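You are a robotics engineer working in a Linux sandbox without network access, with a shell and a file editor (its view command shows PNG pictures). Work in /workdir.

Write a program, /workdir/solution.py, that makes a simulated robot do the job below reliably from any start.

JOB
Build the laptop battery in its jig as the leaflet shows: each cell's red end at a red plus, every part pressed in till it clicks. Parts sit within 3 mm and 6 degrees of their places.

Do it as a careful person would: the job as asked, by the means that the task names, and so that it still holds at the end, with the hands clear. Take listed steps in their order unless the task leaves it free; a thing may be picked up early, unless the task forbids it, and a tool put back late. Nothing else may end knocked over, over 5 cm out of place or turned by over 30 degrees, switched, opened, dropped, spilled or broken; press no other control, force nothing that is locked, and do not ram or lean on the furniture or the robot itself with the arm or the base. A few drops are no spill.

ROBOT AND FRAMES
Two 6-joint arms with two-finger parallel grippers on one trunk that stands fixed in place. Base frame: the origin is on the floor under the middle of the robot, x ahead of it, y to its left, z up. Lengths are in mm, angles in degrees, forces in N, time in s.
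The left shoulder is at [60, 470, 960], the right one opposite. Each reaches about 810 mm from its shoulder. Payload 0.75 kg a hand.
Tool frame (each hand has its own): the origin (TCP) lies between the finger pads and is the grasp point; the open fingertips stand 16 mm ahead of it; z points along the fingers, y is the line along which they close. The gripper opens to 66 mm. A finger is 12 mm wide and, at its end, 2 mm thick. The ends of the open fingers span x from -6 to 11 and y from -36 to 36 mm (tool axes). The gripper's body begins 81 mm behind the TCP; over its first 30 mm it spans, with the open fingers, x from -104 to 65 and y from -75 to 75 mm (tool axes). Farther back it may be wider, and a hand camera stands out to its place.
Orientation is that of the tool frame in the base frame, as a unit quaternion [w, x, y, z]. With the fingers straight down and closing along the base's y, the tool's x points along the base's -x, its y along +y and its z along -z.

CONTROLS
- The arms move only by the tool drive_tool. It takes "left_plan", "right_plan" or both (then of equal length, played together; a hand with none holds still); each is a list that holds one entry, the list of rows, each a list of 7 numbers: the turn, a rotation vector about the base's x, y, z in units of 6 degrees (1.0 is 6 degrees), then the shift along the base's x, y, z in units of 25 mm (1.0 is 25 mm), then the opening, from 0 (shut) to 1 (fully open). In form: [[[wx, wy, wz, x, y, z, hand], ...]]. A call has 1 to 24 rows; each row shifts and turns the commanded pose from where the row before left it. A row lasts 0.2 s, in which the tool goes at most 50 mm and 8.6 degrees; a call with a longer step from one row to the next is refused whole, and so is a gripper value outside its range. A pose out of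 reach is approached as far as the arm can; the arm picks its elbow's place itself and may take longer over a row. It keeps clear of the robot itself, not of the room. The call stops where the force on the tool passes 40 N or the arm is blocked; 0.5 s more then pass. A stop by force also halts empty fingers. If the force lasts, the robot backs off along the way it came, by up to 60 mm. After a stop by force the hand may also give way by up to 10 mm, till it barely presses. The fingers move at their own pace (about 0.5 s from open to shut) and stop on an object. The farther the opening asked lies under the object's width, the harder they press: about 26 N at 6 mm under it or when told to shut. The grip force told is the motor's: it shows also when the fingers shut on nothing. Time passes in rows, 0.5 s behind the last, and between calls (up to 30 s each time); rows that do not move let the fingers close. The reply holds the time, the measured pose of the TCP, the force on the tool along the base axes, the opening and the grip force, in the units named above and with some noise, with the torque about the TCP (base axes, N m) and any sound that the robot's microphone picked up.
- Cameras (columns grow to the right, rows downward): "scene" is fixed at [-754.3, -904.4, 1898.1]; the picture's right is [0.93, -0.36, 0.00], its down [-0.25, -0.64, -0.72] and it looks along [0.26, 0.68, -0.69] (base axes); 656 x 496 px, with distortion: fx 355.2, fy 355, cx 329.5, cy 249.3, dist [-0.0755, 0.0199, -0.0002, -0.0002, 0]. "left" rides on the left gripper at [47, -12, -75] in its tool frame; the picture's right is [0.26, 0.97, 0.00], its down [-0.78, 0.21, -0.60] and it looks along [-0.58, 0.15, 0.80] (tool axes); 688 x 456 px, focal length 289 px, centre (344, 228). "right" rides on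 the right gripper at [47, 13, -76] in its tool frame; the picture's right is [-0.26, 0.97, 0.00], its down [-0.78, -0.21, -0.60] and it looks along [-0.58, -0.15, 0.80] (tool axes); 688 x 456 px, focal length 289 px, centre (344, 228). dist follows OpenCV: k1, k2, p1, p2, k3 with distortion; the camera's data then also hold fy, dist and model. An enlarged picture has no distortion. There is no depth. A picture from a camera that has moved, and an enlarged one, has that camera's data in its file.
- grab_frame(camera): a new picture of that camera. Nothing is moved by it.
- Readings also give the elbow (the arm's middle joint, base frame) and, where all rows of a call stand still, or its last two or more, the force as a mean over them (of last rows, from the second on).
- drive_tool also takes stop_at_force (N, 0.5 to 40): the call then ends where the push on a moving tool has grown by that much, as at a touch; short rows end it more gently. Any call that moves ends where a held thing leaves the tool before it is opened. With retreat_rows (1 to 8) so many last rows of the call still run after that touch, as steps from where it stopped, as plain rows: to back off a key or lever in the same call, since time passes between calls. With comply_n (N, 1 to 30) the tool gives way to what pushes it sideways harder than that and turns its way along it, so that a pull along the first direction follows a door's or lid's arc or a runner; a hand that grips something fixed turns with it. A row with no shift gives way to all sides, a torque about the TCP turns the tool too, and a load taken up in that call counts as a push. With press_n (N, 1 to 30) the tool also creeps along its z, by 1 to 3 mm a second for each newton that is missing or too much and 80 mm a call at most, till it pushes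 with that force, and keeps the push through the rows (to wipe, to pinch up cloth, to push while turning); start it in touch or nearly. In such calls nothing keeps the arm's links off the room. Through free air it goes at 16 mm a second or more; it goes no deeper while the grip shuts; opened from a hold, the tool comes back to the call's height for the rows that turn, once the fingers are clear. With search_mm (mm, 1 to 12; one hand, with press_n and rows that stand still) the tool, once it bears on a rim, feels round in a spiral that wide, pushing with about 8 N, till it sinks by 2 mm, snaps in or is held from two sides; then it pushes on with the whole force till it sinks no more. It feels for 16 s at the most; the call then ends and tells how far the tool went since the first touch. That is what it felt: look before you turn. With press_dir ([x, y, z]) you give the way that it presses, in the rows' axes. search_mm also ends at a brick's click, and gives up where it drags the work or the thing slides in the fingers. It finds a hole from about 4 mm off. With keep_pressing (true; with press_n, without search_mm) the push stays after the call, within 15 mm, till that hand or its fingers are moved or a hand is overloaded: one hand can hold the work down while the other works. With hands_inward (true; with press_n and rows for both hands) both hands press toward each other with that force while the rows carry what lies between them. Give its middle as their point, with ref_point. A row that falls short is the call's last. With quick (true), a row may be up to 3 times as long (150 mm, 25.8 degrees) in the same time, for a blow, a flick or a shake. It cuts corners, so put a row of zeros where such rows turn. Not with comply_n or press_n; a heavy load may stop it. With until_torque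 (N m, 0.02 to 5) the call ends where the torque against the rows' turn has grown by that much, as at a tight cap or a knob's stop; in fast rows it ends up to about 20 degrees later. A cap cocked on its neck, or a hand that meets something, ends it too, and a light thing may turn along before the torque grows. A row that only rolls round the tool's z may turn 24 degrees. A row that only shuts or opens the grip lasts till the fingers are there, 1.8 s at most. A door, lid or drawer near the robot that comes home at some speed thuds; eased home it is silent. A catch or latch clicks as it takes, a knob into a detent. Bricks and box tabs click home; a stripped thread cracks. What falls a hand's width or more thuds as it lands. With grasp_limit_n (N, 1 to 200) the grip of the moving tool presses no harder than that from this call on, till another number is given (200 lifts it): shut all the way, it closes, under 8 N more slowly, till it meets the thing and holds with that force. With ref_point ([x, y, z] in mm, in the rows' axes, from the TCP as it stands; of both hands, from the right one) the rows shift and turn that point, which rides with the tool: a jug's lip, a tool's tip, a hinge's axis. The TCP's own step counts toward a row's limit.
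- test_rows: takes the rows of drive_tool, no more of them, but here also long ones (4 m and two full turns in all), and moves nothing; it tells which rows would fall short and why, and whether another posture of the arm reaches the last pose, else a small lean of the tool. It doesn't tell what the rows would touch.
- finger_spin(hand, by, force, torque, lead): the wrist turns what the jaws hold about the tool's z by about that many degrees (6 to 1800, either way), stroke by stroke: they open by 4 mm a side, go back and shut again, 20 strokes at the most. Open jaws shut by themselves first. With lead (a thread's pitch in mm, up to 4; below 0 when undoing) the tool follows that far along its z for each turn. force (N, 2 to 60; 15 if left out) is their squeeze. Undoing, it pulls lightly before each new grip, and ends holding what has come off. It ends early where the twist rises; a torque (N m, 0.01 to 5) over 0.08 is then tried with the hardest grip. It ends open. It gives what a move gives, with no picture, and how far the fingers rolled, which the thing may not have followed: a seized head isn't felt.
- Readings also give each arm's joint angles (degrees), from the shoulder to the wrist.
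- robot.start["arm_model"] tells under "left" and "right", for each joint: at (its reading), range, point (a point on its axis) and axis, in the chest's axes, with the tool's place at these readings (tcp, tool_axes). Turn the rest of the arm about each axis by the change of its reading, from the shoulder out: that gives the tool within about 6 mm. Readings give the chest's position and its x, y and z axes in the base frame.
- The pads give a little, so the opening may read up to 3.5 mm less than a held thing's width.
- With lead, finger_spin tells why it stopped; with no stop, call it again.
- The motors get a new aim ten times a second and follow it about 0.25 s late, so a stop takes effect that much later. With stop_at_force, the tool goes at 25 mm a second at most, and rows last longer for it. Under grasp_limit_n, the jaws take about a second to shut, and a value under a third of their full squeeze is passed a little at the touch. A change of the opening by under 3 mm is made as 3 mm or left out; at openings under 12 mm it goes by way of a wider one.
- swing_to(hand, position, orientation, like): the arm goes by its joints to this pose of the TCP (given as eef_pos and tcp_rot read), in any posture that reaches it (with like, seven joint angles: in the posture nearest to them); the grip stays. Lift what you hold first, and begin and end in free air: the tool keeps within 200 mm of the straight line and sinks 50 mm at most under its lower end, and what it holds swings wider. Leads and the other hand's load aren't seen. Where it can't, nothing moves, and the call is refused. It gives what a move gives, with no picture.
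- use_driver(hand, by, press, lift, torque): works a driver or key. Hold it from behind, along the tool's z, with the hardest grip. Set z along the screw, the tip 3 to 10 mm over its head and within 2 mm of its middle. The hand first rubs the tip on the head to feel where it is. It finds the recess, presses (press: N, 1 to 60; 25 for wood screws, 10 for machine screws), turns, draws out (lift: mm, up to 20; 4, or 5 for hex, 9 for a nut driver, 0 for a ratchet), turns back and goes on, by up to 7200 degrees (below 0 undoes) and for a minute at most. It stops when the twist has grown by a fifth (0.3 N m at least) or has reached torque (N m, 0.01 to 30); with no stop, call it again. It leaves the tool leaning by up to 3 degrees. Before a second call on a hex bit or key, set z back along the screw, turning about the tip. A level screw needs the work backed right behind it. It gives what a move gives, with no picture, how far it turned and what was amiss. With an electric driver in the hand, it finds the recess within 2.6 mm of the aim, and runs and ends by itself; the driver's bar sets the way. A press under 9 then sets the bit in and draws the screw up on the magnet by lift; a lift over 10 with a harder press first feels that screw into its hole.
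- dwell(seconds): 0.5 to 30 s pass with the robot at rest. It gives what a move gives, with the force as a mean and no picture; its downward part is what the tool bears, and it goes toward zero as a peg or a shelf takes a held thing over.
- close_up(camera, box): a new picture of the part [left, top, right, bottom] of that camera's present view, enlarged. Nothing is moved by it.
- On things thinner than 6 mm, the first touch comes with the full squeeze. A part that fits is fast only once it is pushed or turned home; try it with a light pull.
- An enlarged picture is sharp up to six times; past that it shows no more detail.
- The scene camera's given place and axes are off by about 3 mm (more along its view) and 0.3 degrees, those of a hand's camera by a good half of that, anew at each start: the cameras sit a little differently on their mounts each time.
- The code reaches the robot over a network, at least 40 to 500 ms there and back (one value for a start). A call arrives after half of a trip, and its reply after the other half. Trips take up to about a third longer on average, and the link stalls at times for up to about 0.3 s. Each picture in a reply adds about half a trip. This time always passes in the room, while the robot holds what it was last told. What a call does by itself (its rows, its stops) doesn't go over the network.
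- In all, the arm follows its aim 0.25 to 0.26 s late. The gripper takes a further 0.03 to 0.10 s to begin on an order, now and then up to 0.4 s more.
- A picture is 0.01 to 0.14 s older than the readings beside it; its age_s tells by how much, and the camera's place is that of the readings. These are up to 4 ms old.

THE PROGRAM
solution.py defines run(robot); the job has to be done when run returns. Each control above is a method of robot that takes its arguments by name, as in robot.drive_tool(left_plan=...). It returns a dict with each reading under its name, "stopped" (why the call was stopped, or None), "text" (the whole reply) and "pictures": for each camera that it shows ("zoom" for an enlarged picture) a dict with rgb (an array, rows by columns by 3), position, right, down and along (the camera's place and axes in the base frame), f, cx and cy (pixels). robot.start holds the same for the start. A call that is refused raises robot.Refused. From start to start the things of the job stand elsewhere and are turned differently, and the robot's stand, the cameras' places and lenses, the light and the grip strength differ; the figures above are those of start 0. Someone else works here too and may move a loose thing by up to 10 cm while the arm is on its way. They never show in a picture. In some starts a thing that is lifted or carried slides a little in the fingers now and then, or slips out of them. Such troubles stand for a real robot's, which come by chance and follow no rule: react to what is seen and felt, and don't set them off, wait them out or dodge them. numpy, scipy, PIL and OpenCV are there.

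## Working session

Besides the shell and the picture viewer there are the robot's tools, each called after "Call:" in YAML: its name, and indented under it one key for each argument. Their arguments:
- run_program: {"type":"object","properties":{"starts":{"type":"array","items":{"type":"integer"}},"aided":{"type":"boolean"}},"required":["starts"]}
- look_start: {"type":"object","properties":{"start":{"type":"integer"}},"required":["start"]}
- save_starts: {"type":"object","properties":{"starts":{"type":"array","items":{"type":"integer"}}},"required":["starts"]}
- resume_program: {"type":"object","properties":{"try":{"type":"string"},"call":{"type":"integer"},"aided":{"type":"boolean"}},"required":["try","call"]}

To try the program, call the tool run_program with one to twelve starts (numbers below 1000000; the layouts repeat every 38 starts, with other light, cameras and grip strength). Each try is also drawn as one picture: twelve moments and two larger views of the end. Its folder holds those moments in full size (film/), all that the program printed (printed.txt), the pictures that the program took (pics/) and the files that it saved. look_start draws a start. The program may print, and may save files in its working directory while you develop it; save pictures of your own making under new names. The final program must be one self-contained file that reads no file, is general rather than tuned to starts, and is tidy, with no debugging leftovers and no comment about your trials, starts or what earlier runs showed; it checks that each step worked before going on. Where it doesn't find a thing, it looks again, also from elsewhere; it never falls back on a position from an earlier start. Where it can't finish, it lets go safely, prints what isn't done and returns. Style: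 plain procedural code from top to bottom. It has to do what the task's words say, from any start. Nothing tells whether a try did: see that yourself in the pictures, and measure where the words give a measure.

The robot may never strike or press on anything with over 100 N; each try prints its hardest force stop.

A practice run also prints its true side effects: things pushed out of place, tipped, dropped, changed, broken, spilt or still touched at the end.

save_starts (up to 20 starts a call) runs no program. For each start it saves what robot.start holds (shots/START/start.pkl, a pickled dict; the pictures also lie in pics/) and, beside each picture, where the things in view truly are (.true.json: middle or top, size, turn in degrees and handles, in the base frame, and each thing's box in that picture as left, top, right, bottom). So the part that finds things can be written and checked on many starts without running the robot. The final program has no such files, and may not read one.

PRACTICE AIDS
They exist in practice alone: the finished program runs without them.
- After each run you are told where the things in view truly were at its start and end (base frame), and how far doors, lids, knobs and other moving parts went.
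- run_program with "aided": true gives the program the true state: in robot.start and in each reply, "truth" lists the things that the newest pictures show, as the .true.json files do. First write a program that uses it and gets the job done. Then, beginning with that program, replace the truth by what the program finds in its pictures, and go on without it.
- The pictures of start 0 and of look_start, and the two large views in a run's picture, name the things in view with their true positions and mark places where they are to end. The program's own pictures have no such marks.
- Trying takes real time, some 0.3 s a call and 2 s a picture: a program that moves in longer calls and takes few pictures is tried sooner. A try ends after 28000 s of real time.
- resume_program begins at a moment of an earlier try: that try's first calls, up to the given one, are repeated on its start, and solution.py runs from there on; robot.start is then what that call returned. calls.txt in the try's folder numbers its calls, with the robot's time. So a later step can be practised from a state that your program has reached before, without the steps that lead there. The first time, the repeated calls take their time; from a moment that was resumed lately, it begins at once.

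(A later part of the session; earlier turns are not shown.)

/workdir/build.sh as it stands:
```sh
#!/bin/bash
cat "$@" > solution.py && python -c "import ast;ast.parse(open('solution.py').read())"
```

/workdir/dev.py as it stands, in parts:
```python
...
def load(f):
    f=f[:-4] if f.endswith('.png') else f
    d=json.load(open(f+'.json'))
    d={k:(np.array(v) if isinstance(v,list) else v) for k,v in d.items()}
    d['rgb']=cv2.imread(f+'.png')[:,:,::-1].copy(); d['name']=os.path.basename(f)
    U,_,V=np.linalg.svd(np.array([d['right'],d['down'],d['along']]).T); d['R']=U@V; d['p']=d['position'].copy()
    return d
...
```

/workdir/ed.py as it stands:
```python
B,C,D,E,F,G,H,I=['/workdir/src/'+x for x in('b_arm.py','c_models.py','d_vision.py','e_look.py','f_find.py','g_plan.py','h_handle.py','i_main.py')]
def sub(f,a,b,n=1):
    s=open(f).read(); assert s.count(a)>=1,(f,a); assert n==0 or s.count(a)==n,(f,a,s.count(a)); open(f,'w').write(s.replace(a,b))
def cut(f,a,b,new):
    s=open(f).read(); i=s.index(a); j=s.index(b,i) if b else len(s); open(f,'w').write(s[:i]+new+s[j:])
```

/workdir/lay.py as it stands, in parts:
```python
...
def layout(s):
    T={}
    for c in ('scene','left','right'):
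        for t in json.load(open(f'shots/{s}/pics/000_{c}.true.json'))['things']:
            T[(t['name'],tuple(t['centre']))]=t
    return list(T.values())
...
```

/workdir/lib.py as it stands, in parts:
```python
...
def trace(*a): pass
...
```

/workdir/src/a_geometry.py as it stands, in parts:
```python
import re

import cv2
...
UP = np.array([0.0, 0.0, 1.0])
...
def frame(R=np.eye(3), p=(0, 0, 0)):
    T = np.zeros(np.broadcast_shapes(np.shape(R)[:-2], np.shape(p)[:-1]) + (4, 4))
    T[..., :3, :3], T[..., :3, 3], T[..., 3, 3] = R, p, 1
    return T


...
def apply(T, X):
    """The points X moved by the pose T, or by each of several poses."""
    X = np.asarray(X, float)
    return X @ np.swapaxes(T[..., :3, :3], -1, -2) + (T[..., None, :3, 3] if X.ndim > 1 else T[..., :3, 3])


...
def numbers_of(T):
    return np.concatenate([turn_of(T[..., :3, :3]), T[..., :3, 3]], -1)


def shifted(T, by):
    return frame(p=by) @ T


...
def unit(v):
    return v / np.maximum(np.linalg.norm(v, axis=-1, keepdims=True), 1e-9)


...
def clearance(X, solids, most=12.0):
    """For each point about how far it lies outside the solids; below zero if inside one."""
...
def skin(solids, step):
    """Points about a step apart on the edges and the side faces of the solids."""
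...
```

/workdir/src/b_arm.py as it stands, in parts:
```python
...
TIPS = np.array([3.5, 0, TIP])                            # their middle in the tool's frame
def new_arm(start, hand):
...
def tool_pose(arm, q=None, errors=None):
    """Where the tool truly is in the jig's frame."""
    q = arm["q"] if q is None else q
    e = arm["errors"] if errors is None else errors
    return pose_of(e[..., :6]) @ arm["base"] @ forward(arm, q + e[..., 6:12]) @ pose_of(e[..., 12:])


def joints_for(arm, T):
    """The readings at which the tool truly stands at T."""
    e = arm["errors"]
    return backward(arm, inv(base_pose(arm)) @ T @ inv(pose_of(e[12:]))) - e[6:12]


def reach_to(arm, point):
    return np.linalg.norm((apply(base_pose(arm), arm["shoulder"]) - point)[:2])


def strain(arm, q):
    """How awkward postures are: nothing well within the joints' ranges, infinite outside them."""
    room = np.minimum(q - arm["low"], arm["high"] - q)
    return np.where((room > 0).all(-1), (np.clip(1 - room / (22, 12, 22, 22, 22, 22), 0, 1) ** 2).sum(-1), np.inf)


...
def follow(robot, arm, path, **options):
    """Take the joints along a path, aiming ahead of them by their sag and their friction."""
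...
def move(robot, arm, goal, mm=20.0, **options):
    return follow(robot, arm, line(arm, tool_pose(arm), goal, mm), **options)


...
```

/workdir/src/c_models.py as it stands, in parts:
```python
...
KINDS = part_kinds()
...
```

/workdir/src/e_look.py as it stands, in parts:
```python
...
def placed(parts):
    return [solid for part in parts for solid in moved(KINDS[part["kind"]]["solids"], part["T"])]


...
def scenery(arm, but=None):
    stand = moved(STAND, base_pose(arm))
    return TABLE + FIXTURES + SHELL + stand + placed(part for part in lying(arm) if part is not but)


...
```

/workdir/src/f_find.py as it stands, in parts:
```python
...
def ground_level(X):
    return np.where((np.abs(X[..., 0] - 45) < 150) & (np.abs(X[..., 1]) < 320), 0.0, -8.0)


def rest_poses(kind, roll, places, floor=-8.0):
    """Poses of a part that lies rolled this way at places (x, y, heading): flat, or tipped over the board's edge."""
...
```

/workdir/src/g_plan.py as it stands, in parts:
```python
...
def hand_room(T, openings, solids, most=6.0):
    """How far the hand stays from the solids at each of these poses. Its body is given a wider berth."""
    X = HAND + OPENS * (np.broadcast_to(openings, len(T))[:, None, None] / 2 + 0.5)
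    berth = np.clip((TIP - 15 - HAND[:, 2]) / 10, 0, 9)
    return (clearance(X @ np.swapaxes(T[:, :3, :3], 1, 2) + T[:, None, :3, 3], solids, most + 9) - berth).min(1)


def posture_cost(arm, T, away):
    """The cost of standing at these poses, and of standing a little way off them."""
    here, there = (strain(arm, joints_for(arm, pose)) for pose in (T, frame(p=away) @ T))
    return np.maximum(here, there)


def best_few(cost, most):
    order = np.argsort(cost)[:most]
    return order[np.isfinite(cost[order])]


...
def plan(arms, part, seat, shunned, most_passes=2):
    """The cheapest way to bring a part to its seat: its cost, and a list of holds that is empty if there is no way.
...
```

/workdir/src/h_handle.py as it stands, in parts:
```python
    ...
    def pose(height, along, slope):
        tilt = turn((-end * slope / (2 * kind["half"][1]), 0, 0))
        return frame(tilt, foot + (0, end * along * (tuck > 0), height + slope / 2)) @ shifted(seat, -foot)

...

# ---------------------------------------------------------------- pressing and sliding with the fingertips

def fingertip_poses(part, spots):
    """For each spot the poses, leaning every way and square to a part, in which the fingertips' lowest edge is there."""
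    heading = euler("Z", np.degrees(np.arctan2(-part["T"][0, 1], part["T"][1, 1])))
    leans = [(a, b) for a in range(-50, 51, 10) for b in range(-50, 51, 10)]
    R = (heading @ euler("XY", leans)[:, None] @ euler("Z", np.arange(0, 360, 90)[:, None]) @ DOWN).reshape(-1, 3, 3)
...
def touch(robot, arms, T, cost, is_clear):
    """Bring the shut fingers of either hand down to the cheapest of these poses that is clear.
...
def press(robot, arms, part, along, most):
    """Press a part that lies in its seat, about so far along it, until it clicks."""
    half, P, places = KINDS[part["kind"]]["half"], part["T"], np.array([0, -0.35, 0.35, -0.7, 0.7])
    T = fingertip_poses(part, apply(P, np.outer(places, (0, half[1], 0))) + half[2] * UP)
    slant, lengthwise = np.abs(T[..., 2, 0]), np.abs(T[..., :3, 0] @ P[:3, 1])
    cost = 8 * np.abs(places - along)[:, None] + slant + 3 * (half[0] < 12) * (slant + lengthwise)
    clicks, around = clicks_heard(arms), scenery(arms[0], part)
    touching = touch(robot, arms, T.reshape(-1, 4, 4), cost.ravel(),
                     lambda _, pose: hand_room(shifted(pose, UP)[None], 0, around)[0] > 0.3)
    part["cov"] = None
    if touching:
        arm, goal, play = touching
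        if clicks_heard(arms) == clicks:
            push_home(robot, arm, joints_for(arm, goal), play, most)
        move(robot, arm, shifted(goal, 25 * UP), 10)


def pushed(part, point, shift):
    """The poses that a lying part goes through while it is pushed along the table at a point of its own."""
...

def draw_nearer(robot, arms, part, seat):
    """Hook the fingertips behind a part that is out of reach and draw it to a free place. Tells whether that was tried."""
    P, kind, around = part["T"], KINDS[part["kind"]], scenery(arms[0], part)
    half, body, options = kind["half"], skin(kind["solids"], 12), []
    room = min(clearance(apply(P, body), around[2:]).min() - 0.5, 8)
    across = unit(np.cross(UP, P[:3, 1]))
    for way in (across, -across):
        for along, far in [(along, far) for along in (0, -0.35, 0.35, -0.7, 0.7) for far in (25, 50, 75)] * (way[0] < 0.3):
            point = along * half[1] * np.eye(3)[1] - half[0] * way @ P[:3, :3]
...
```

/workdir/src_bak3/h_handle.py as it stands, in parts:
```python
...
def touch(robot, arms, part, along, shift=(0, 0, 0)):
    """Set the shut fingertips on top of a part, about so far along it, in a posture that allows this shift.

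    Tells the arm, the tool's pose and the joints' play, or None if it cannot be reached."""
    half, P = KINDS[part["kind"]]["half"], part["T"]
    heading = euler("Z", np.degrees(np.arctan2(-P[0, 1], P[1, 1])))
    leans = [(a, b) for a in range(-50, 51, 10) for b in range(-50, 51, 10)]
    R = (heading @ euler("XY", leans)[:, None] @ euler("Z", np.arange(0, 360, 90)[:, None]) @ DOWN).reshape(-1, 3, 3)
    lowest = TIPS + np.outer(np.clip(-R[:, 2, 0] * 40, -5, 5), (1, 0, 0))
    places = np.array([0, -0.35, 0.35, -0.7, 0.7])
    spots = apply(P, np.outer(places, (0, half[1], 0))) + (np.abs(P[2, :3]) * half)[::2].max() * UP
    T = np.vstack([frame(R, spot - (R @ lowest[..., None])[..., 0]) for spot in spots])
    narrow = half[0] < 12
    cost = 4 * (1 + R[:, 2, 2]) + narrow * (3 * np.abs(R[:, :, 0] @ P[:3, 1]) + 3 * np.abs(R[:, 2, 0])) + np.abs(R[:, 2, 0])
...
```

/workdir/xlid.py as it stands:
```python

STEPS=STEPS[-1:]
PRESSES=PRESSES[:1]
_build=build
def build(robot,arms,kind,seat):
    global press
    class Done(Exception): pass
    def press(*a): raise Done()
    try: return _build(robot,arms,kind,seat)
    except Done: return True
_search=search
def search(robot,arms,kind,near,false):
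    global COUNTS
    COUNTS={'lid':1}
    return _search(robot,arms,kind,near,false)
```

Call:
run_program:
  starts: [18,6,5,10,1,8]
  aided: true

```text
start 18: the program crashed; ended at 117 s after 36 calls; force stops 0; side effects: none; picture: runs/028_start18/film.png
truly, at the start (base frame, mm): controller board middle [589.0, -260.0, 750.0], turned -31.0 degrees; battery connector middle [380.0, -267.0, 753.0], turned -98.0 degrees; contact plate middle [428.0, -153.0, 757.0], turned -90.0 degrees; contact plate middle [428.0, -203.0, 757.0], turned -90.0 degrees; battery cell middle [396.0, 283.0, 757.0], turned -145.0 degrees; battery cell middle [468.0, 292.0, 757.0], turned 90.0 degrees; battery cell middle [522.0, 387.0, 749.0], turned 106.0 degrees; battery cell middle [371.0, 188.0, 757.0], turned 50.0 degrees; battery cell middle [468.0, 202.0, 757.0], turned -90.0 degrees; battery cell middle [518.0, 202.0, 757.0], turned -90.0 degrees; battery lid middle [640.0, 183.0, 755.0], turned 66.0 degrees; battery shell middle [477.0, 22.0, 758.0], turned -90.0 degrees; battery parts board middle [513.0, 22.0, 748.0], turned -90.0 degrees
truly, at the end (base frame, mm): controller board middle [589.0, -260.0, 750.0], turned -31.0 degrees; battery cell middle [396.0, 283.0, 757.0], turned -145.0 degrees; battery cell middle [468.0, 292.0, 757.0], turned 90.0 degrees; battery cell middle [522.0, 387.0, 749.0], turned 106.0 degrees; battery cell middle [371.0, 188.0, 757.0], turned 50.0 degrees; battery cell middle [468.0, 202.0, 757.0], turned -90.0 degrees; battery cell middle [518.0, 202.0, 757.0], turned -90.0 degrees; battery lid middle [640.0, 183.0, 755.0], turned 66.0 degrees; battery parts board middle [513.0, 22.0, 748.0], turned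 -90.0 degrees; battery shell middle [477.0, 22.0, 758.0], turned -90.0 degrees; battery leaflet middle [844.0, 67.0, 873.0], turned -87.0 degrees
Traceback (most recent call last):
  File "solution.py", line 1955, in run
    run_(Spy(robot))
    ~~~~^^^^^^^^^^^^
  File "solution.py", line 1873, in run
    while steps and build(robot, arms, *steps[0]):
                    ~~~~~^^^^^^^^^^^^^^^^^^^^^^^^
  File "solution.py", line 1964, in build
    try: return _build(robot,arms,kind,seat)
                ~~~~~~^^^^^^^^^^^^^^^^^^^^^^
  File "solution.py", line 1848, in build
    if slides > 6 or not draw_nearer(robot, arms, part, seat) and slides > 2:
                         ~~~~~~~~~~~^^^^^^^^^^^^^^^^^^^^^^^^^
  File "solution.py", line 1776, in draw_nearer
    for along, far in [(along, far) for along in (0, -0.35, 0.35, -0.7, 0.7) for far in (25, 50, 75)] * (way[0] < 0.3):
                      ~~~~~~~~~~~~~~~~~~~~~~~~~~~~~~~~~~~~~~~~~~~~~~~~~~~~~~~~~~~~~~~~~~~~~~~~~~~~~~~~^~~~~~~~~~~~~~~~
TypeError: can't multiply sequence by non-int of type 'numpy.bool'

start 6: the program crashed; ended at 119 s after 41 calls; force stops 0; side effects: none; picture: runs/028_start6/film.png
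truly, at the start (base frame, mm): controller board middle [562.0, -351.0, 750.0], turned 141.0 degrees; battery connector middle [295.0, -147.0, 748.0], turned -102.0 degrees; contact plate middle [378.0, -303.0, 757.0], turned -90.0 degrees; contact plate middle [378.0, -353.0, 757.0], turned -90.0 degrees; battery cell middle [368.0, 142.0, 757.0], turned -90.0 degrees; battery cell middle [418.0, 142.0, 757.0], turned 90.0 degrees; battery cell middle [479.0, 234.0, 749.0], turned -166.0 degrees; battery cell middle [285.0, 61.0, 749.0], turned 89.0 degrees; battery cell middle [418.0, 52.0, 757.0], turned -90.0 degrees; battery cell middle [509.0, 47.0, 757.0], turned -81.0 degrees; battery lid middle [625.0, -82.0, 753.0], turned -93.0 degrees; battery shell middle [427.0, -128.0, 758.0], turned -90.0 degrees; battery parts board middle [463.0, -128.0, 748.0], turned -90.0 degrees
truly, at the end (base frame, mm): controller board middle [562.0, -351.0, 750.0], turned 141.0 degrees; battery connector middle [295.0, -147.0, 748.0], turned -102.0 degrees; contact plate middle [378.0, -303.0, 757.0], turned -90.0 degrees; contact plate middle [378.0, -353.0, 757.0], turned -90.0 degrees; battery cell middle [368.0, 142.0, 757.0], turned -90.0 degrees; battery cell middle [479.0, 234.0, 749.0], turned -166.0 degrees; battery cell middle [285.0, 61.0, 749.0], turned 89.0 degrees; battery cell middle [418.0, 52.0, 757.0], turned -90.0 degrees; battery cell middle [509.0, 47.0, 757.0], turned -81.0 degrees; battery lid middle [625.0, -82.0, 753.0], turned -93.0 degrees; battery leaflet middle [780.0, -169.0, 873.0], turned -90.0 degrees; battery parts board middle [463.0, -128.0, 748.0], turned -90.0 degrees; battery shell middle [427.0, -128.0, 758.0], turned -90.0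 degrees
Traceback (most recent call last):
  File "solution.py", line 1955, in run
    run_(Spy(robot))
    ~~~~^^^^^^^^^^^^
  File "solution.py", line 1873, in run
    while steps and build(robot, arms, *steps[0]):
                    ~~~~~^^^^^^^^^^^^^^^^^^^^^^^^
  File "solution.py", line 1964, in build
    try: return _build(robot,arms,kind,seat)
                ~~~~~~^^^^^^^^^^^^^^^^^^^^^^
  File "solution.py", line 1848, in build
    if slides > 6 or not draw_nearer(robot, arms, part, seat) and slides > 2:
                         ~~~~~~~~~~~^^^^^^^^^^^^^^^^^^^^^^^^^
  File "solution.py", line 1776, in draw_nearer
    for along, far in [(along, far) for along in (0, -0.35, 0.35, -0.7, 0.7) for far in (25, 50, 75)] * (way[0] < 0.3):
                      ~~~~~~~~~~~~~~~~~~~~~~~~~~~~~~~~~~~~~~~~~~~~~~~~~~~~~~~~~~~~~~~~~~~~~~~~~~~~~~~~^~~~~~~~~~~~~~~~
TypeError: can't multiply sequence by non-int of type 'numpy.bool'

start 5: the program ran to its end; ended at 206 s after 83 calls; force stops 0; side effects: none; picture: runs/028_start5/film.png
truly, at the start (base frame, mm): controller board middle [536.0, -363.0, 750.0], turned -52.0 degrees; battery connector middle [351.0, -135.0, 753.0], turned -14.0 degrees; contact plate middle [378.0, -303.0, 757.0], turned -90.0 degrees; contact plate middle [378.0, -353.0, 757.0], turned -90.0 degrees; battery cell middle [321.0, 155.0, 757.0], turned 175.0 degrees; battery cell middle [418.0, 142.0, 757.0], turned 90.0 degrees; battery cell middle [497.0, 178.0, 757.0], turned -15.0 degrees; battery cell middle [337.0, 43.0, 757.0], turned -64.0 degrees; battery cell middle [418.0, 52.0, 757.0], turned -90.0 degrees; battery cell middle [468.0, 52.0, 757.0], turned -90.0 degrees; battery lid middle [600.0, -153.0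, 755.0], turned -135.0 degrees; battery shell middle [427.0, -128.0, 758.0], turned -90.0 degrees; battery parts board middle [463.0, -128.0, 748.0], turned -90.0 degrees
truly, at the end (base frame, mm): controller board middle [536.0, -363.0, 750.0], turned -52.0 degrees; battery connector middle [351.0, -135.0, 753.0], turned -15.0 degrees; contact plate middle [378.0, -303.0, 757.0], turned -90.0 degrees; contact plate middle [378.0, -353.0, 757.0], turned -90.0 degrees; battery cell middle [321.0, 155.0, 757.0], turned 175.0 degrees; battery cell middle [418.0, 142.0, 757.0], turned 90.0 degrees; battery cell middle [497.0, 178.0, 757.0], turned -15.0 degrees; battery cell middle [337.0, 43.0, 757.0], turned -64.0 degrees; battery cell middle [418.0, 52.0, 757.0], turned -90.0 degrees; battery cell middle [468.0, 52.0, 757.0], turned -90.0 degrees; battery lid middle [418.0, -128.0, 767.0], turned -90.0 degrees; battery shell middle [427.0, -128.0, 758.0], turned -90.0 degrees
The battery is built.

start 10: the program crashed; ended at 124 s after 42 calls; force stops 0; side effects: none; picture: runs/028_start10/film.png
truly, at the start (base frame, mm): battery connector middle [327.0, -64.0, 753.0], turned -171.0 degrees; contact plate middle [378.0, -353.0, 757.0], turned -90.0 degrees; battery cell middle [368.0, 142.0, 757.0], turned -90.0 degrees; battery cell middle [418.0, 142.0, 757.0], turned 90.0 degrees; battery cell middle [468.0, 142.0, 757.0], turned -90.0 degrees; battery cell middle [327.0, 54.0, 757.0], turned -40.0 degrees; battery cell middle [418.0, 52.0, 757.0], turned -90.0 degrees; battery cell middle [529.0, -21.0, 757.0], turned -65.0 degrees; battery lid middle [620.0, -184.0, 754.0], turned 126.0 degrees; battery shell middle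 [427.0, -128.0, 758.0], turned -90.0 degrees; battery parts board middle [463.0, -128.0, 748.0], turned -90.0 degrees
truly, at the end (base frame, mm): battery connector middle [327.0, -64.0, 753.0], turned -171.0 degrees; battery cell middle [368.0, 142.0, 757.0], turned -90.0 degrees; battery cell middle [418.0, 142.0, 757.0], turned 90.0 degrees; battery cell middle [468.0, 142.0, 757.0], turned -90.0 degrees; battery cell middle [327.0, 54.0, 757.0], turned -40.0 degrees; battery cell middle [418.0, 52.0, 757.0], turned -90.0 degrees; battery cell middle [529.0, -21.0, 757.0], turned -65.0 degrees; battery lid middle [620.0, -184.0, 754.0], turned 126.0 degrees; battery parts board middle [463.0, -128.0, 748.0], turned -90.0 degrees; battery shell middle [427.0, -128.0, 758.0], turned -90.0 degrees; battery leaflet middle [823.0, -128.0, 873.0], turned -90.0 degrees
Traceback (most recent call last):
  File "solution.py", line 1955, in run
    run_(Spy(robot))
    ~~~~^^^^^^^^^^^^
  File "solution.py", line 1873, in run
    while steps and build(robot, arms, *steps[0]):
                    ~~~~~^^^^^^^^^^^^^^^^^^^^^^^^
  File "solution.py", line 1964, in build
    try: return _build(robot,arms,kind,seat)
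                ~~~~~~^^^^^^^^^^^^^^^^^^^^^^
  File "solution.py", line 1848, in build
    if slides > 6 or not draw_nearer(robot, arms, part, seat) and slides > 2:
                         ~~~~~~~~~~~^^^^^^^^^^^^^^^^^^^^^^^^^
  File "solution.py", line 1776, in draw_nearer
    for along, far in [(along, far) for along in (0, -0.35, 0.35, -0.7, 0.7) for far in (25, 50, 75)] * (way[0] < 0.3):
                      ~~~~~~~~~~~~~~~~~~~~~~~~~~~~~~~~~~~~~~~~~~~~~~~~~~~~~~~~~~~~~~~~~~~~~~~~~~~~~~~~^~~~~~~~~~~~~~~~
TypeError: can't multiply sequence by non-int of type 'numpy.bool'

start 1: the program ran to its end; ended at 159 s after 78 calls; force stops 0; side effects: none; picture: runs/028_start1/film.png
truly, at the start (base frame, mm): controller board middle [392.0, -233.0, 747.0], turned 84.0 degrees; battery connector middle [505.0, -183.0, 753.0], turned -76.0 degrees; contact plate middle [378.0, -53.0, 757.0], turned -90.0 degrees; contact plate middle [378.0, -103.0, 757.0], turned -90.0 degrees; battery cell middle [324.0, 475.0, 749.0], turned -11.0 degrees; battery cell middle [418.0, 392.0, 757.0], turned 90.0 degrees; battery cell middle [435.0, 480.0, 749.0], turned 103.0 degrees; battery cell middle [323.0, 289.0, 757.0], turned 146.0 degrees; battery cell middle [418.0, 302.0, 757.0], turned -90.0 degrees; battery cell middle [482.0, 297.0, 757.0], turned -54.0 degrees; battery lid middle [603.0, 88.0, 755.0], turned 106.0 degrees; battery shell middle [427.0, 122.0, 758.0], turned -90.0 degrees; battery parts board middle [463.0, 122.0, 748.0], turned -90.0 degrees
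truly, at the end (base frame, mm): controller board middle [392.0, -234.0, 747.0], turned 84.0 degrees; contact plate middle [378.0, -53.0, 757.0], turned -90.0 degrees; battery cell middle [324.0, 475.0, 749.0], turned -11.0 degrees; battery cell middle [418.0, 392.0, 757.0], turned 90.0 degrees; battery cell middle [435.0, 480.0, 749.0], turned 103.0 degrees; battery cell middle [323.0, 289.0, 757.0], turned 146.0 degrees; battery cell middle [418.0, 302.0, 757.0], turned -90.0 degrees; battery cell middle [482.0, 297.0, 757.0], turned -54.0 degrees; battery lid middle [418.0, 122.0, 767.0], turned -90.0 degrees; yellow plug middle [612.0, -577.0, 745.0], turned -90.0 degrees; battery shell middle [427.0, 122.0, 758.0], turned -90.0 degrees
The battery is built.

start 8: the program ran to its end; ended at 334 s after 137 calls; force stops 0; side effects: none; picture: runs/028_start8/film.png
truly, at the start (base frame, mm): controller board middle [310.0, -113.0, 749.0], turned -84.0 degrees; battery connector middle [348.0, 61.0, 753.0], turned 117.0 degrees; contact plate middle [378.0, -153.0, 757.0], turned -90.0 degrees; contact plate middle [378.0, -203.0, 757.0], turned -90.0 degrees; battery cell middle [366.0, 385.0, 749.0], turned -124.0 degrees; battery cell middle [424.0, 336.0, 758.0], turned 71.0 degrees; battery cell middle [541.0, 299.0, 757.0], turned -100.0 degrees; battery cell middle [321.0, 196.0, 757.0], turned 56.0 degrees; battery cell middle [418.0, 202.0, 757.0], turned -90.0 degrees; battery cell middle [496.0, 190.0, 757.0], turned 147.0 degrees; battery lid middle [581.0, -85.0, 755.0], turned 89.0 degrees; battery shell middle [427.0, 22.0, 758.0], turned -90.0 degrees; battery parts board middle [463.0, 22.0, 748.0], turned -90.0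 degrees
truly, at the end (base frame, mm): controller board middle [308.0, -68.0, 746.0], turned -90.0 degrees; battery connector middle [348.0, 61.0, 753.0], turned 117.0 degrees; contact plate middle [378.0, -153.0, 757.0], turned -90.0 degrees; contact plate middle [378.0, -203.0, 757.0], turned -90.0 degrees; battery cell middle [366.0, 385.0, 749.0], turned -124.0 degrees; battery cell middle [541.0, 299.0, 757.0], turned -100.0 degrees; battery cell middle [321.0, 196.0, 757.0], turned 56.0 degrees; battery cell middle [418.0, 202.0, 757.0], turned -90.0 degrees; battery cell middle [496.0, 190.0, 757.0], turned 147.0 degrees; battery lid middle [418.0, 22.0, 767.0], turned -90.0 degrees
The battery is built.
```

```bash
cd /workdir && cat > /tmp/e2.py <<'EOF'
from ed import *
cut(H,"def draw_nearer(",None,'''def pulls(arms, part, seat):
    """The ways to draw a part sideways to a free place, the best first: where it is hooked, the shift, and its pose then."""
    P, kind, around = part["T"], KINDS[part["kind"]], scenery(arms[0], part)[2:]
    half, body, found = kind["half"], skin(kind["solids"], 12), []
    room = min(clearance(apply(P, body), around).min() - 0.5, 8)
    ways = [way for way in np.outer((1, -1), unit(np.cross(UP, P[:3, 1]))) if way[0] < 0.3]
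    for way, along, far in itertools.product(ways, PLACES, (25, 50, 75)):
        point = np.array([0, along * half[1], 0]) - half[0] * way @ P[:3, :3]
        poses = pushed(part, point, far * way)
        if clearance(apply(poses, body), around).min() >= room:
            part["T"] = poses[-1]
            reach = min(reach_to(arm, apply(poses[-1], (0, s * half[1] / 2, 0))) for arm in arms for s in (-1, 1))
            cost = min(plan(arms, part, seat, (), 0)[0], 4) + reach / 40 + abs(along)
            found.append((cost, apply(P, point), far * way, poses[-1]))
            part["T"] = P
    return [pull[1:] for pull in sorted(found, key=lambda pull: pull[0])]


def draw_nearer(robot, arms, part, seat):
    """Hook the fingertips behind a part that is out of reach and draw it nearer. Tells whether that could be tried."""
    around, height = scenery(arms[0], part), min(KINDS[part["kind"]]["half"][2] - 1, 5)
    part["cov"] = None
    for point, shift, result in pulls(arms, part, seat):
        way, rise = unit(shift), max(ground_level(point + shift) + height + 2 - point[2], 0)
        T = fingertip_poses(part, [point - back * way - 2 * UP for back in (12, 18, 24)]).reshape(-1, 4, 4)

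        def path_from(pose):
            steps = np.arange(5, (point + shift - apply(pose, TIPS)) @ way - 4, 5)
            return shifted(pose, np.outer(steps, way) + np.outer(np.minimum(steps / 25, 1), rise * UP))

        def is_clear(arm, pose):
            return (hand_room(pose[None], 0, placed([part]))[0] > 2
                    and np.isfinite(strain(arm, joints_for(arm, path_from(pose)))).all()
                    and hand_room(np.array([pose, *path_from(pose)]), 0, around).min() > 0.3)

        touching = touch(robot, arms, T, 2 * np.abs(T[:, :3, 1] @ way), is_clear)
        trace("draw", point, shift, touching is not None)
        if touching:
            arm, goal, _ = touching
            follow(robot, arm, joints_for(arm, path_from(goal)))
            part["T"] = result
            trace("drawn", result[:3, 3], apply(tool_pose(arm), TIPS), apply(path_from(goal)[-1], TIPS), arm["force"])
            move(robot, arm, shifted(tool_pose(arm), 30 * UP - 8 * way), 10)
            return True
    return False
''')
sub(H,'''    half, P, places = KINDS[part["kind"]]["half"], part["T"], np.array([0, -0.35, 0.35, -0.7, 0.7])
    T = fingertip_poses(part, apply(P, np.outer(places, (0, half[1], 0))) + half[2] * UP)''','''    half, P = KINDS[part["kind"]]["half"], part["T"]
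    T = fingertip_poses(part, apply(P, np.outer(PLACES, (0, half[1], 0))) + half[2] * UP)''')
sub(H,"np.abs(places - along)","np.abs(PLACES - along)")
sub(H,'''with the fingertips

def fingertip_poses''','''with the fingertips

PLACES = np.array([0, -0.35, 0.35, -0.7, 0.7])            # where along a part they may touch it


def fingertip_poses''')
sub('/workdir/src/a_geometry.py',"import re\n","import itertools\nimport re\n")
EOF
PYTHONPATH=/workdir python /tmp/e2.py; cat lib.py | head -40; cat lay.py | head -30; ls t2*.py; sed -n 1,50p t20.py
```

```text
"""development helpers: loads the sources and adds drawing"""
import glob,pickle,sys,time,json,os
for _f in sorted(glob.glob('/workdir/src/*.py')): exec(compile(open(_f).read(),_f,'exec'))
np.set_printoptions(suppress=True,precision=2,linewidth=200)
def trace(*a): pass
def full(v): return {**v,**view_of({'rgb':v['rgb'],'f':v['f'],'cx':v['c'][0],'cy':v['c'][1]},v['T'],v['covers'])}
def overlay(v,S,step=3,scale=1,col=(255,255,0),im=None):
    if im is None: im=cv2.resize(v['rgb'],None,fx=scale,fy=scale,interpolation=cv2.INTER_CUBIC)
    if S:
        X=edge_points(S,v,step)[0]
        for u in (project(v,X)+.5)*scale-.5: im[int(round(u[1])),int(round(u[0]))]=col
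    return im
def crop(v,P,r,scale=3,size=None):
    u=np.round(project(v,np.asarray(P,float))).astype(int); rx,ry=(r,r) if np.isscalar(r) else r
    im=cv2.copyMakeBorder(v['rgb'],400,400,400,400,cv2.BORDER_CONSTANT); u=u.clip(-100,(788,556))
    return im[400+u[1]-ry:400+u[1]+ry,400+u[0]-rx:400+u[0]+rx]
def zoomed(v,P,r,scale,*layers):
    u=np.round(project(v,np.asarray(P,float))).astype(int).clip(0,(688,456)); rx,ry=(r,r) if np.isscalar(r) else r
    im=overlay(v,[],scale=scale)
    for S,col in zip(layers,((255,255,0),(255,0,255),(0,255,255))): overlay(v,S,2,scale,col,im)
    im=cv2.copyMakeBorder(im,*[400*scale]*4,cv2.BORDER_CONSTANT); u=(u+400)*scale
    return im[u[1]-ry*scale:u[1]+ry*scale,u[0]-rx*scale:u[0]+rx*scale].copy()
def label(im,t):
    im=np.ascontiguousarray(im); cv2.putText(im,str(t),(3,14),cv2.FONT_HERSHEY_SIMPLEX,.45,(0,0,0),3); cv2.putText(im,str(t),(3,14),cv2.FONT_HERSHEY_SIMPLEX,.45,(255,255,0),1); return im
def sheet(ims,cols,f='/tmp/m.png',scale=1):
    if scale!=1: ims=[cv2.resize(i,None,fx=scale,fy=scale,interpolation=cv2.INTER_AREA) for i in ims]
    h=max(i.shape[0] for i in ims);w=max(i.shape[1] for i in ims)
    out=np.zeros((h*((len(ims)+cols-1)//cols),w*cols,3),np.uint8)
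    for k,i in enumerate(ims): out[k//cols*h:k//cols*h+i.shape[0],k%cols*w:k%cols*w+i.shape[1]]=i
    cv2.imwrite(f,out[:,:,::-1])
def load_log(run):
    f=open(glob.glob(f'/workdir/runs/{run}*/log.pkl')[0],'rb'); L=[]
    while True:
        try: L.append(pickle.load(f))
        except EOFError: return L
        if 'png' in L[-1][3]: L[-1][3]['rgb']=cv2.imdecode(L[-1][3].pop('png'),1)
def show_log(run,pick,r=(150,110),scale=1,cols=4,draw=True):
    ims=[]
    for tag,n,h,v in load_log(run):
        if pick(tag,n,v):
import json,numpy as np
def layout(s):
    T={}
    for c in ('scene','left','right'):
        for t in json.load(open(f'shots/{s}/pics/000_{c}.true.json'))['things']:
            T[(t['name'],tuple(t['centre']))]=t
    return list(T.values())
if __name__=='__main__':
  for s in range(20):
    L=layout(s); sh=[t for t in L if t['name']=='battery shell']
    if not sh: print(s,'no shell'); continue
    O=np.array(sh[0]['centre'])-[9,0,10]
    out=f'{s} J={O[:2].astype(int).tolist()} '
    for n,k in (('controller board','K'),('battery connector','N'),('battery lid','L'),('contact plate','P'),('battery cell','C')):
        out+=' '+k+':'+' '.join('(%d,%d,%d;%d%s)'%(*(np.array(t['centre'])-O),t.get('yaw',0),'/%d'%t['tilt'] if 'tilt' in t and (t['tilt']!=90 or k in 'LP') else '') for t in L if t['name']==n)
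    print(out)
t2.py
t20.py
t21.py
t22.py
t23.py
from lib import *
import lib
KN={'controller board':'controller','battery connector':'connector','battery lid':'lid'}
G=[]
lib.trace=lambda t,*a: G.append(a[1]*100) if t=='grain' else None
for n,T,vs in pickle.load(open('inst.pkl','rb')):
    if n in KN:
        k=KN[n]; vs=[full(v) for v in vs]
        for v in vs: v['covers']=v['covers'][:-len(FIXTURES+SHELL)]
        f=identify(k,vs,T[:3,3],[]); T=f['T']; out=[]
        for P in (T,T@frame(KINDS[k]['flip'])):
            G.clear(); e=print_evidence(k,vs,P,[]); out+=['%.1f'%e,np.array(G)]
        print(k,round(f['share'],2),*out)
```

```bash
cd /workdir && export OMP_NUM_THREADS=1 OPENBLAS_NUM_THREADS=1 && cat > t24.py <<'EOF'
from lib import *
import lib,lay
class Stop(Exception): pass
def setup(s):
    st=pickle.load(open(f'shots/{s}/start.pkl','rb')); L=lay.layout(s)
    O=np.array([t for t in L if t['name']=='battery shell'][0]['centre'])-[9,0,10]
    arms=[new_arm(st,h) for h in('right','left')]; parts=[]
    for a,b in zip(arms,arms[::-1]): a['other'],a['parts'],a['base']=b,parts,frame(p=-O)
    return arms,parts,L,O
def park_(*a): raise Stop()
if __name__=='__main__':
  for s in [int(a) for a in sys.argv[1:]]:
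    arms,parts,L,O=setup(s)
    t=[t for t in L if t['name']=='battery lid'][0]; c=np.array(t['centre'])-O
    for flip in (0,180):
        P=rest_poses('lid',0,np.array([[c[0],c[1],t['yaw']+90+flip]]))[0]
        part={'kind':'lid','T':P,'seated':False,'cov':None}; parts[:]=[part]
        seat=STEPS[-1][1]; t0=time.time()
        cost,route=plan(arms,part,seat,())
        print(s,flip,P[:3,3],'plan %.1f'%cost,len(route),'%.1fs'%(time.time()-t0))
        if route: continue
        def touch_(robot,arms,T,cost,is_clear):
            costs = np.array([cost + 4 * (1 + T[:, 2, 2]) + posture_cost(arm, T, 20 * UP) for arm in arms])
            choices = ((arms[k // len(T)], T[k % len(T)]) for k in best_few(costs.ravel(), 200))
            arm, goal = next((choice for choice in choices if is_clear(*choice)), (None, None))
            print('     feasible',np.isfinite(costs).sum(),None if not arm else (arm['hand'],apply(goal,TIPS),goal[:3,2],goal[:3,0],joints_for(arm,goal)))
            return (arm,goal,0) if arm else None
        lib.touch=touch_; lib.follow=lib.move=lambda *a:None
        lib.trace=lambda t,*a: print('    ',t,*a) if t=='draw' else None
        for k in range(4):
            ok=draw_nearer(None,arms,part,seat); cost,route=plan(arms,part,seat,())
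            print('   ->',ok,numbers_of(part['T'])*np.r_[[57.3]*3,1,1,1],'plan %.1f'%cost,len(route),'%.1fs'%(time.time()-t0))
            if route or not ok: break
EOF
python t24.py 0 1 2 3 4 5 6 7 8 9 10 11 12 13 14 15 16 17 18 19 2>&1 | cut -c1-220
```

```text
0 0 [ 128.  -185.     6.5] plan 0.9 1 0.5s
0 180 [ 128.  -185.     6.5] plan 9.0 3 3.6s
1 0 [185.  -34.    6.5] plan 1.4 1 0.7s
1 180 [185.  -34.    6.5] plan 0.6 1 0.7s
2 0 [203.   -84.     5.85] plan inf 0 0.8s
     feasible 360 ('right', array([245.53, -70.24,   5.56]), array([ 0.33,  0.11, -0.94]), array([-0.89, -0.29, -0.34]), array([31.65, 59.79, 50.05, -6.01, 50.84, 16.73]))
     draw [229.64 -75.38   5.85] [-71.36 -23.09   0.  ] True
   -> True [   1.3     4.36   17.99  131.64 -107.09    5.85] plan 0.0 1 14.7s
2 180 [203.   -84.     5.85] plan inf 0 0.8s
     feasible 360 ('right', array([245.53, -70.24,   5.56]), array([ 0.33,  0.11, -0.94]), array([-0.89, -0.29, -0.34]), array([31.65, 59.79, 50.05, -6.01, 50.84, 16.73]))
     draw [229.64 -75.38   5.85] [-71.36 -23.09   0.  ] True
   -> True [  -6.21    1.85 -161.9   131.64 -107.09    5.85] plan 0.0 1 15.3s
3 0 [166.  -49.    6.5] plan inf 0 0.6s
     feasible 387 ('right', array([228.56, -64.07,   6.85]), array([ 0.58, -0.06, -0.81]), array([-0.71, -0.52, -0.47]), array([ 32.16,  56.99,  61.16, -35.42,  37.93,  25.5 ]))
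     draw [208.68 -74.28   6.5 ] [-67.97 -31.7    0.  ] True
   -> True [  0.     0.    -2.52 113.72 -63.05   6.5 ] plan 0.0 1 8.3s
3 180 [166.  -49.    6.5] plan inf 0 0.6s
     feasible 387 ('right', array([228.56, -64.07,   6.85]), array([ 0.58, -0.06, -0.81]), array([-0.71, -0.52, -0.47]), array([ 32.16,  56.99,  61.16, -35.42,  37.93,  25.5 ]))
     draw [208.68 -74.28   6.5 ] [-67.97 -31.7    0.  ] True
   -> True [  0.     0.   177.49 113.72 -63.05   6.5 ] plan 0.0 1 8.2s
4 0 [166.  -31.    6.5] plan 0.4 1 0.7s
4 180 [166.  -31.    6.5] plan 0.4 1 0.7s
5 0 [182.  -25.    6.5] plan 0.2 1 0.7s
5 180 [182.  -25.    6.5] plan 0.2 1 0.7s
6 0 [207.    46.     2.53] plan inf 0 0.6s
     feasible 116 ('right', array([255.07,   1.62,   2.88]), array([ 0.51,  0.27, -0.81]), array([ 0.86, -0.22,  0.47]), array([  29.83,   64.51,   47.14,   -2.34,   32.85, -140.2 ]))
     draw [232.82   3.64   2.53] [-49.93   2.62   0.  ] True
   -> True [  1.48   8.04 -20.86 171.14  54.94   2.53] plan 0.9 1 10.9s
6 180 [207.    46.     2.53] plan inf 0 0.6s
     feasible 187 ('right', array([246.96, -38.54,   2.99]), array([ 0.51,  0.12, -0.85]), array([ 0.86, -0.13,  0.49]), array([  29.36,   60.76,   53.14,  -13.71,   36.37, -136.05]))
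     draw [230.68 -37.25   2.53] [-74.9    3.93  -0.  ] True
   -> True [ 10.4   -3.11 146.4  177.26  52.89   2.53] plan 1.0 1 10.8s
7 0 [124.   14.    6.5] plan 0.3 1 0.9s
7 180 [124.   14.    6.5] plan 1.2 1 0.9s
8 0 [ 163.  -107.     6.5] plan 9.1 3 3.7s
8 180 [ 163.  -107.     6.5] plan 0.9 1 0.7s
9 0 [ 183.  -144.     6.5] plan 2.3 1 0.7s
9 180 [ 183.  -144.     6.5] plan 0.1 1 0.7s
10 0 [202.   -56.     5.85] plan inf 0 0.6s
     feasible 271 ('right', array([242.25, -25.77,   6.2 ]), array([ 0.58,  0.05, -0.81]), array([-0.6 , -0.65, -0.47]), array([ 32.73,  61.65,  51.65, -26.24,  37.29,   8.26]))
     draw [224.67 -39.57   5.85] [-60.73 -44.01   0.  ] True
   -> True [  -5.93    0.79 -143.92  141.27 -100.01    5.85] plan 0.1 1 9.5s
10 180 [202.   -56.     5.85] plan inf 0 0.6s
     feasible 271 ('right', array([242.25, -25.77,   6.2 ]), array([ 0.58,  0.05, -0.81]), array([-0.6 , -0.65, -0.47]), array([ 32.73,  61.65,  51.65, -26.24,  37.29,   8.26]))
     draw [224.67 -39.57   5.85] [-60.73 -44.01   0.  ] True
   -> True [   0.61    4.57   35.98  141.27 -100.01    5.85] plan 0.1 1 9.5s
11 0 [119.   85.    6.5] plan 1.3 1 0.7s
11 180 [119.   85.    6.5] plan 0.1 1 0.7s
12 0 [ 169.  -187.     6.5] plan 0.3 1 0.7s
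12 180 [ 169.  -187.     6.5] plan 0.1 1 0.7s
13 0 [173.  172.    6.5] plan 8.1 3 3.6s
13 180 [173.  172.    6.5] plan 0.2 1 0.7s
14 0 [ 129.  -165.     6.5] plan 0.1 1 0.9s
14 180 [ 129.  -165.     6.5] plan 0.1 1 0.9s
15 0 [ 111.  -103.     6.5] plan 0.2 1 0.7s
15 180 [ 111.  -103.     6.5] plan 0.1 1 0.7s
16 0 [199.   121.     5.85] plan 0.1 1 0.8s
16 180 [199.   121.     5.85] plan 0.1 1 0.8s
17 0 [158.  125.    6.5] plan 2.6 1 0.7s
17 180 [158.  125.    6.5] plan 0.2 1 0.7s
18 0 [172.  161.    6.5] plan inf 0 0.5s
     feasible 197 None
     draw [197.58 149.61   6.5 ] [-68.52  30.51  -0.  ] False
     feasible 184 ('left', array([200.64, 102.81,   7.67]), array([ 0.64, -0.14, -0.75]), array([-0.65,  0.41, -0.63]), array([-33.8 ,  63.21,  50.7 ,  28.54,  30.22, -26.38]))
     draw [180.92 112.2    6.5 ] [-68.52  30.51  -0.  ] True
   -> True [  0.     0.   128.49 127.1  191.24   6.5 ] plan 0.2 1 7.3s
18 180 [172.  161.    6.5] plan inf 0 0.4s
     feasible 197 None
     draw [197.58 149.61   6.5 ] [-68.52  30.51   0.  ] False
     feasible 202 None
     draw [214.24 187.02   6.5 ] [-68.52  30.51   0.  ] False
     feasible 183 None
     draw [230.89 224.43   6.5 ] [-68.52  30.51   0.  ] False
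     feasible 202 None
     draw [214.24 187.02   6.5 ] [-45.68  20.34   0.  ] False
     feasible 184 ('left', array([200.64, 102.81,   7.67]), array([ 0.64, -0.14, -0.75]), array([-0.65,  0.41, -0.63]), array([-33.8 ,  63.21,  50.7 ,  28.54,  30.22, -26.38]))
     draw [180.92 112.2    6.5 ] [-68.52  30.51   0.  ] True
   -> True [  0.     0.   -51.52 127.1  191.24   6.5 ] plan 7.8 3 9.9s
19 0 [172.  133.    6.5] plan 2.9 1 0.6s
19 180 [172.  133.    6.5] plan 10.9 3 1.1s
```

```bash
cd /workdir && ./build.sh src/*.py xc.py xlid.py && grep -E "PLAN|held|offer|in |off|!!|missed" runs/028_start8/trace.txt | cut -c1-200
```

```text
43 off 376.909836996891 False False 0
43 PLAN lid [ 162.95 -106.95    6.32] 8.7 r w56 tip[0, 16, 1] a[0.0, -0.5, -0.9] | l w56 tip[0, -27, 3] a[0.0, 0.7, 0.7] @[-87, -110, 95] | r w56 tip[0, 0, -1] a[0.0, 0.3, -1.0] @[-87, -20, 65]
57    held first_grasp share 0.97 seen 314 sur 0.2 paint 0.55/0.55 w 55.5 d [-0.37  0.01 -0.45] [-0.16  0.09 -0.07] at [ 162.16 -107.25   30.52] true [162, -107, 31] 89.0/0
57 PLAN lid [ 162.16 -107.25   30.52] 8.1 r w56 tip[0, 15, 2] a[-0.0, -0.5, -0.9] | l w56 tip[0, -27, 3] a[0.0, 0.7, 0.7] @[-87, -111, 95] | r w56 tip[0, 0, -1] a[0.0, 0.3, -1.0] @[-87, -20, 65]
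61    held first_grasp share 0.96 seen 313 sur 0.2 paint 0.30/0.55 w 55.5 d [-0.06  0.03 -0.54] [-0.14  0.02  0.02] at [ -89.58 -111.39   95.3 ] true [-90, -111, 95] 51.0/58
66    offer share 0.99 seen 130 sur 0.1 paint 0.35/0.42 [-0.21  0.01 -0.02  0.41  0.07 -0.22] [ -90.01 -111.22   95.34] true [-90, -111, 95] 51.0/58
68    offer share 0.98 seen 131 sur 0.1 paint 0.33/0.42 [-0.2   0.19  0.04  0.29  0.02 -0.39] [ -89.92 -111.06   95.22] true [-90, -111, 95] 51.0/58
82    held first_grasp share 0.98 seen 93 sur 0.3 paint 0.03/0.47 w 55.5 d [-0.22  0.05 -0.29] [ 0.45  0.02 -0.23] at [ -89.83 -111.32   94.73] true [-90, -112, 95] 51.0/58
82 PLAN lid [ -89.83 -111.32   94.73] 3.7 l w56 tip[0, -28, 4] a[0.0, 0.7, 0.7] | r w56 tip[0, 0, -1] a[0.0, 0.3, -1.0] @[-85, -20, 65]
84    held first_grasp share 0.59 seen 95 sur 3.4 paint 0.07/0.50 w 55.5 d [-0.73 -5.27  0.21] [-1.6   0.44  1.87] at [-89.33 -27.16  74.53] true [-89, -30, 77] 60.0/48
84    held grasp share 0.94 seen 100 sur 1.0 paint -0.09/0.55 w 55.5 d [  0.26 -11.57  -0.6 ] [-4.11 -0.28  4.54] at [-89.31 -30.14  76.77] true [-89, -30, 77] 60.0/48
84    held grasp share 0.84 seen 116 sur 1.8 paint -0.04/0.48 w 55.5 d [ -0.36 -11.59  -1.38] [ 2.55 -0.44 15.25] at [-94.51 -39.35  69.9 ] true [-89, -30, 77] 60.0/48
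89    offer share 0.88 seen 250 sur 23.0 paint 0.67/0.62 [ 5.25 -1.   -1.55  1.   -2.7   3.54] [-88.19 -27.29  78.32] true [-89, -29, 77] 60.0/48
91    offer share 0.57 seen 282 sur 9.3 paint 0.37/0.58 [ 0.42  0.56 -3.85  2.05  0.45  1.1 ] [-91.05 -27.21  75.32] true [-89, -29, 77] 60.0/47
102    held first_grasp share 0.53 seen 273 sur 12.5 paint 0.39/0.62 w 55.9 d [ 1.15 -1.62  0.45] [-0.75 -1.21 -1.22] at [-92.06 -25.93  75.68] true [-91, -28, 77] 60.0/47
102    held grasp share 0.99 seen 277 sur 1.8 paint 0.50/0.66 w 55.9 d [-0.8  -6.91 -1.89] [-1.34  0.01 -3.88] at [-90.34 -28.11  76.79] true [-91, -28, 77] 60.0/47
102 PLAN lid [-90.34 -28.11  76.79] 0.2 r w56 tip[0, 0, -4] a[0.0, 0.1, -1.0]
106    held first_grasp share 0.97 seen 277 sur 0.1 paint 0.61/0.62 w 55.9 d [-0.27  0.09  0.13] [-0.18  0.02  0.04] at [-0.11  0.49 45.58] true [0, 0, 45] -90.0/1
123    held first_grasp share 0.97 seen 277 sur 0.1 paint 0.63/0.59 w 55.9 d [-0.21  0.16  0.18] [-0.15  0.01  0.04] at [-0.45 -0.22 20.27] true [0, 0, 20] -90.0/0
123 in 0.8828104139143992
126   !! ['heard: snap'] None right [ 0.06 -0.11 15.27] [ 1.   4.1 12.7]
135 off 0.0 True True 0
```

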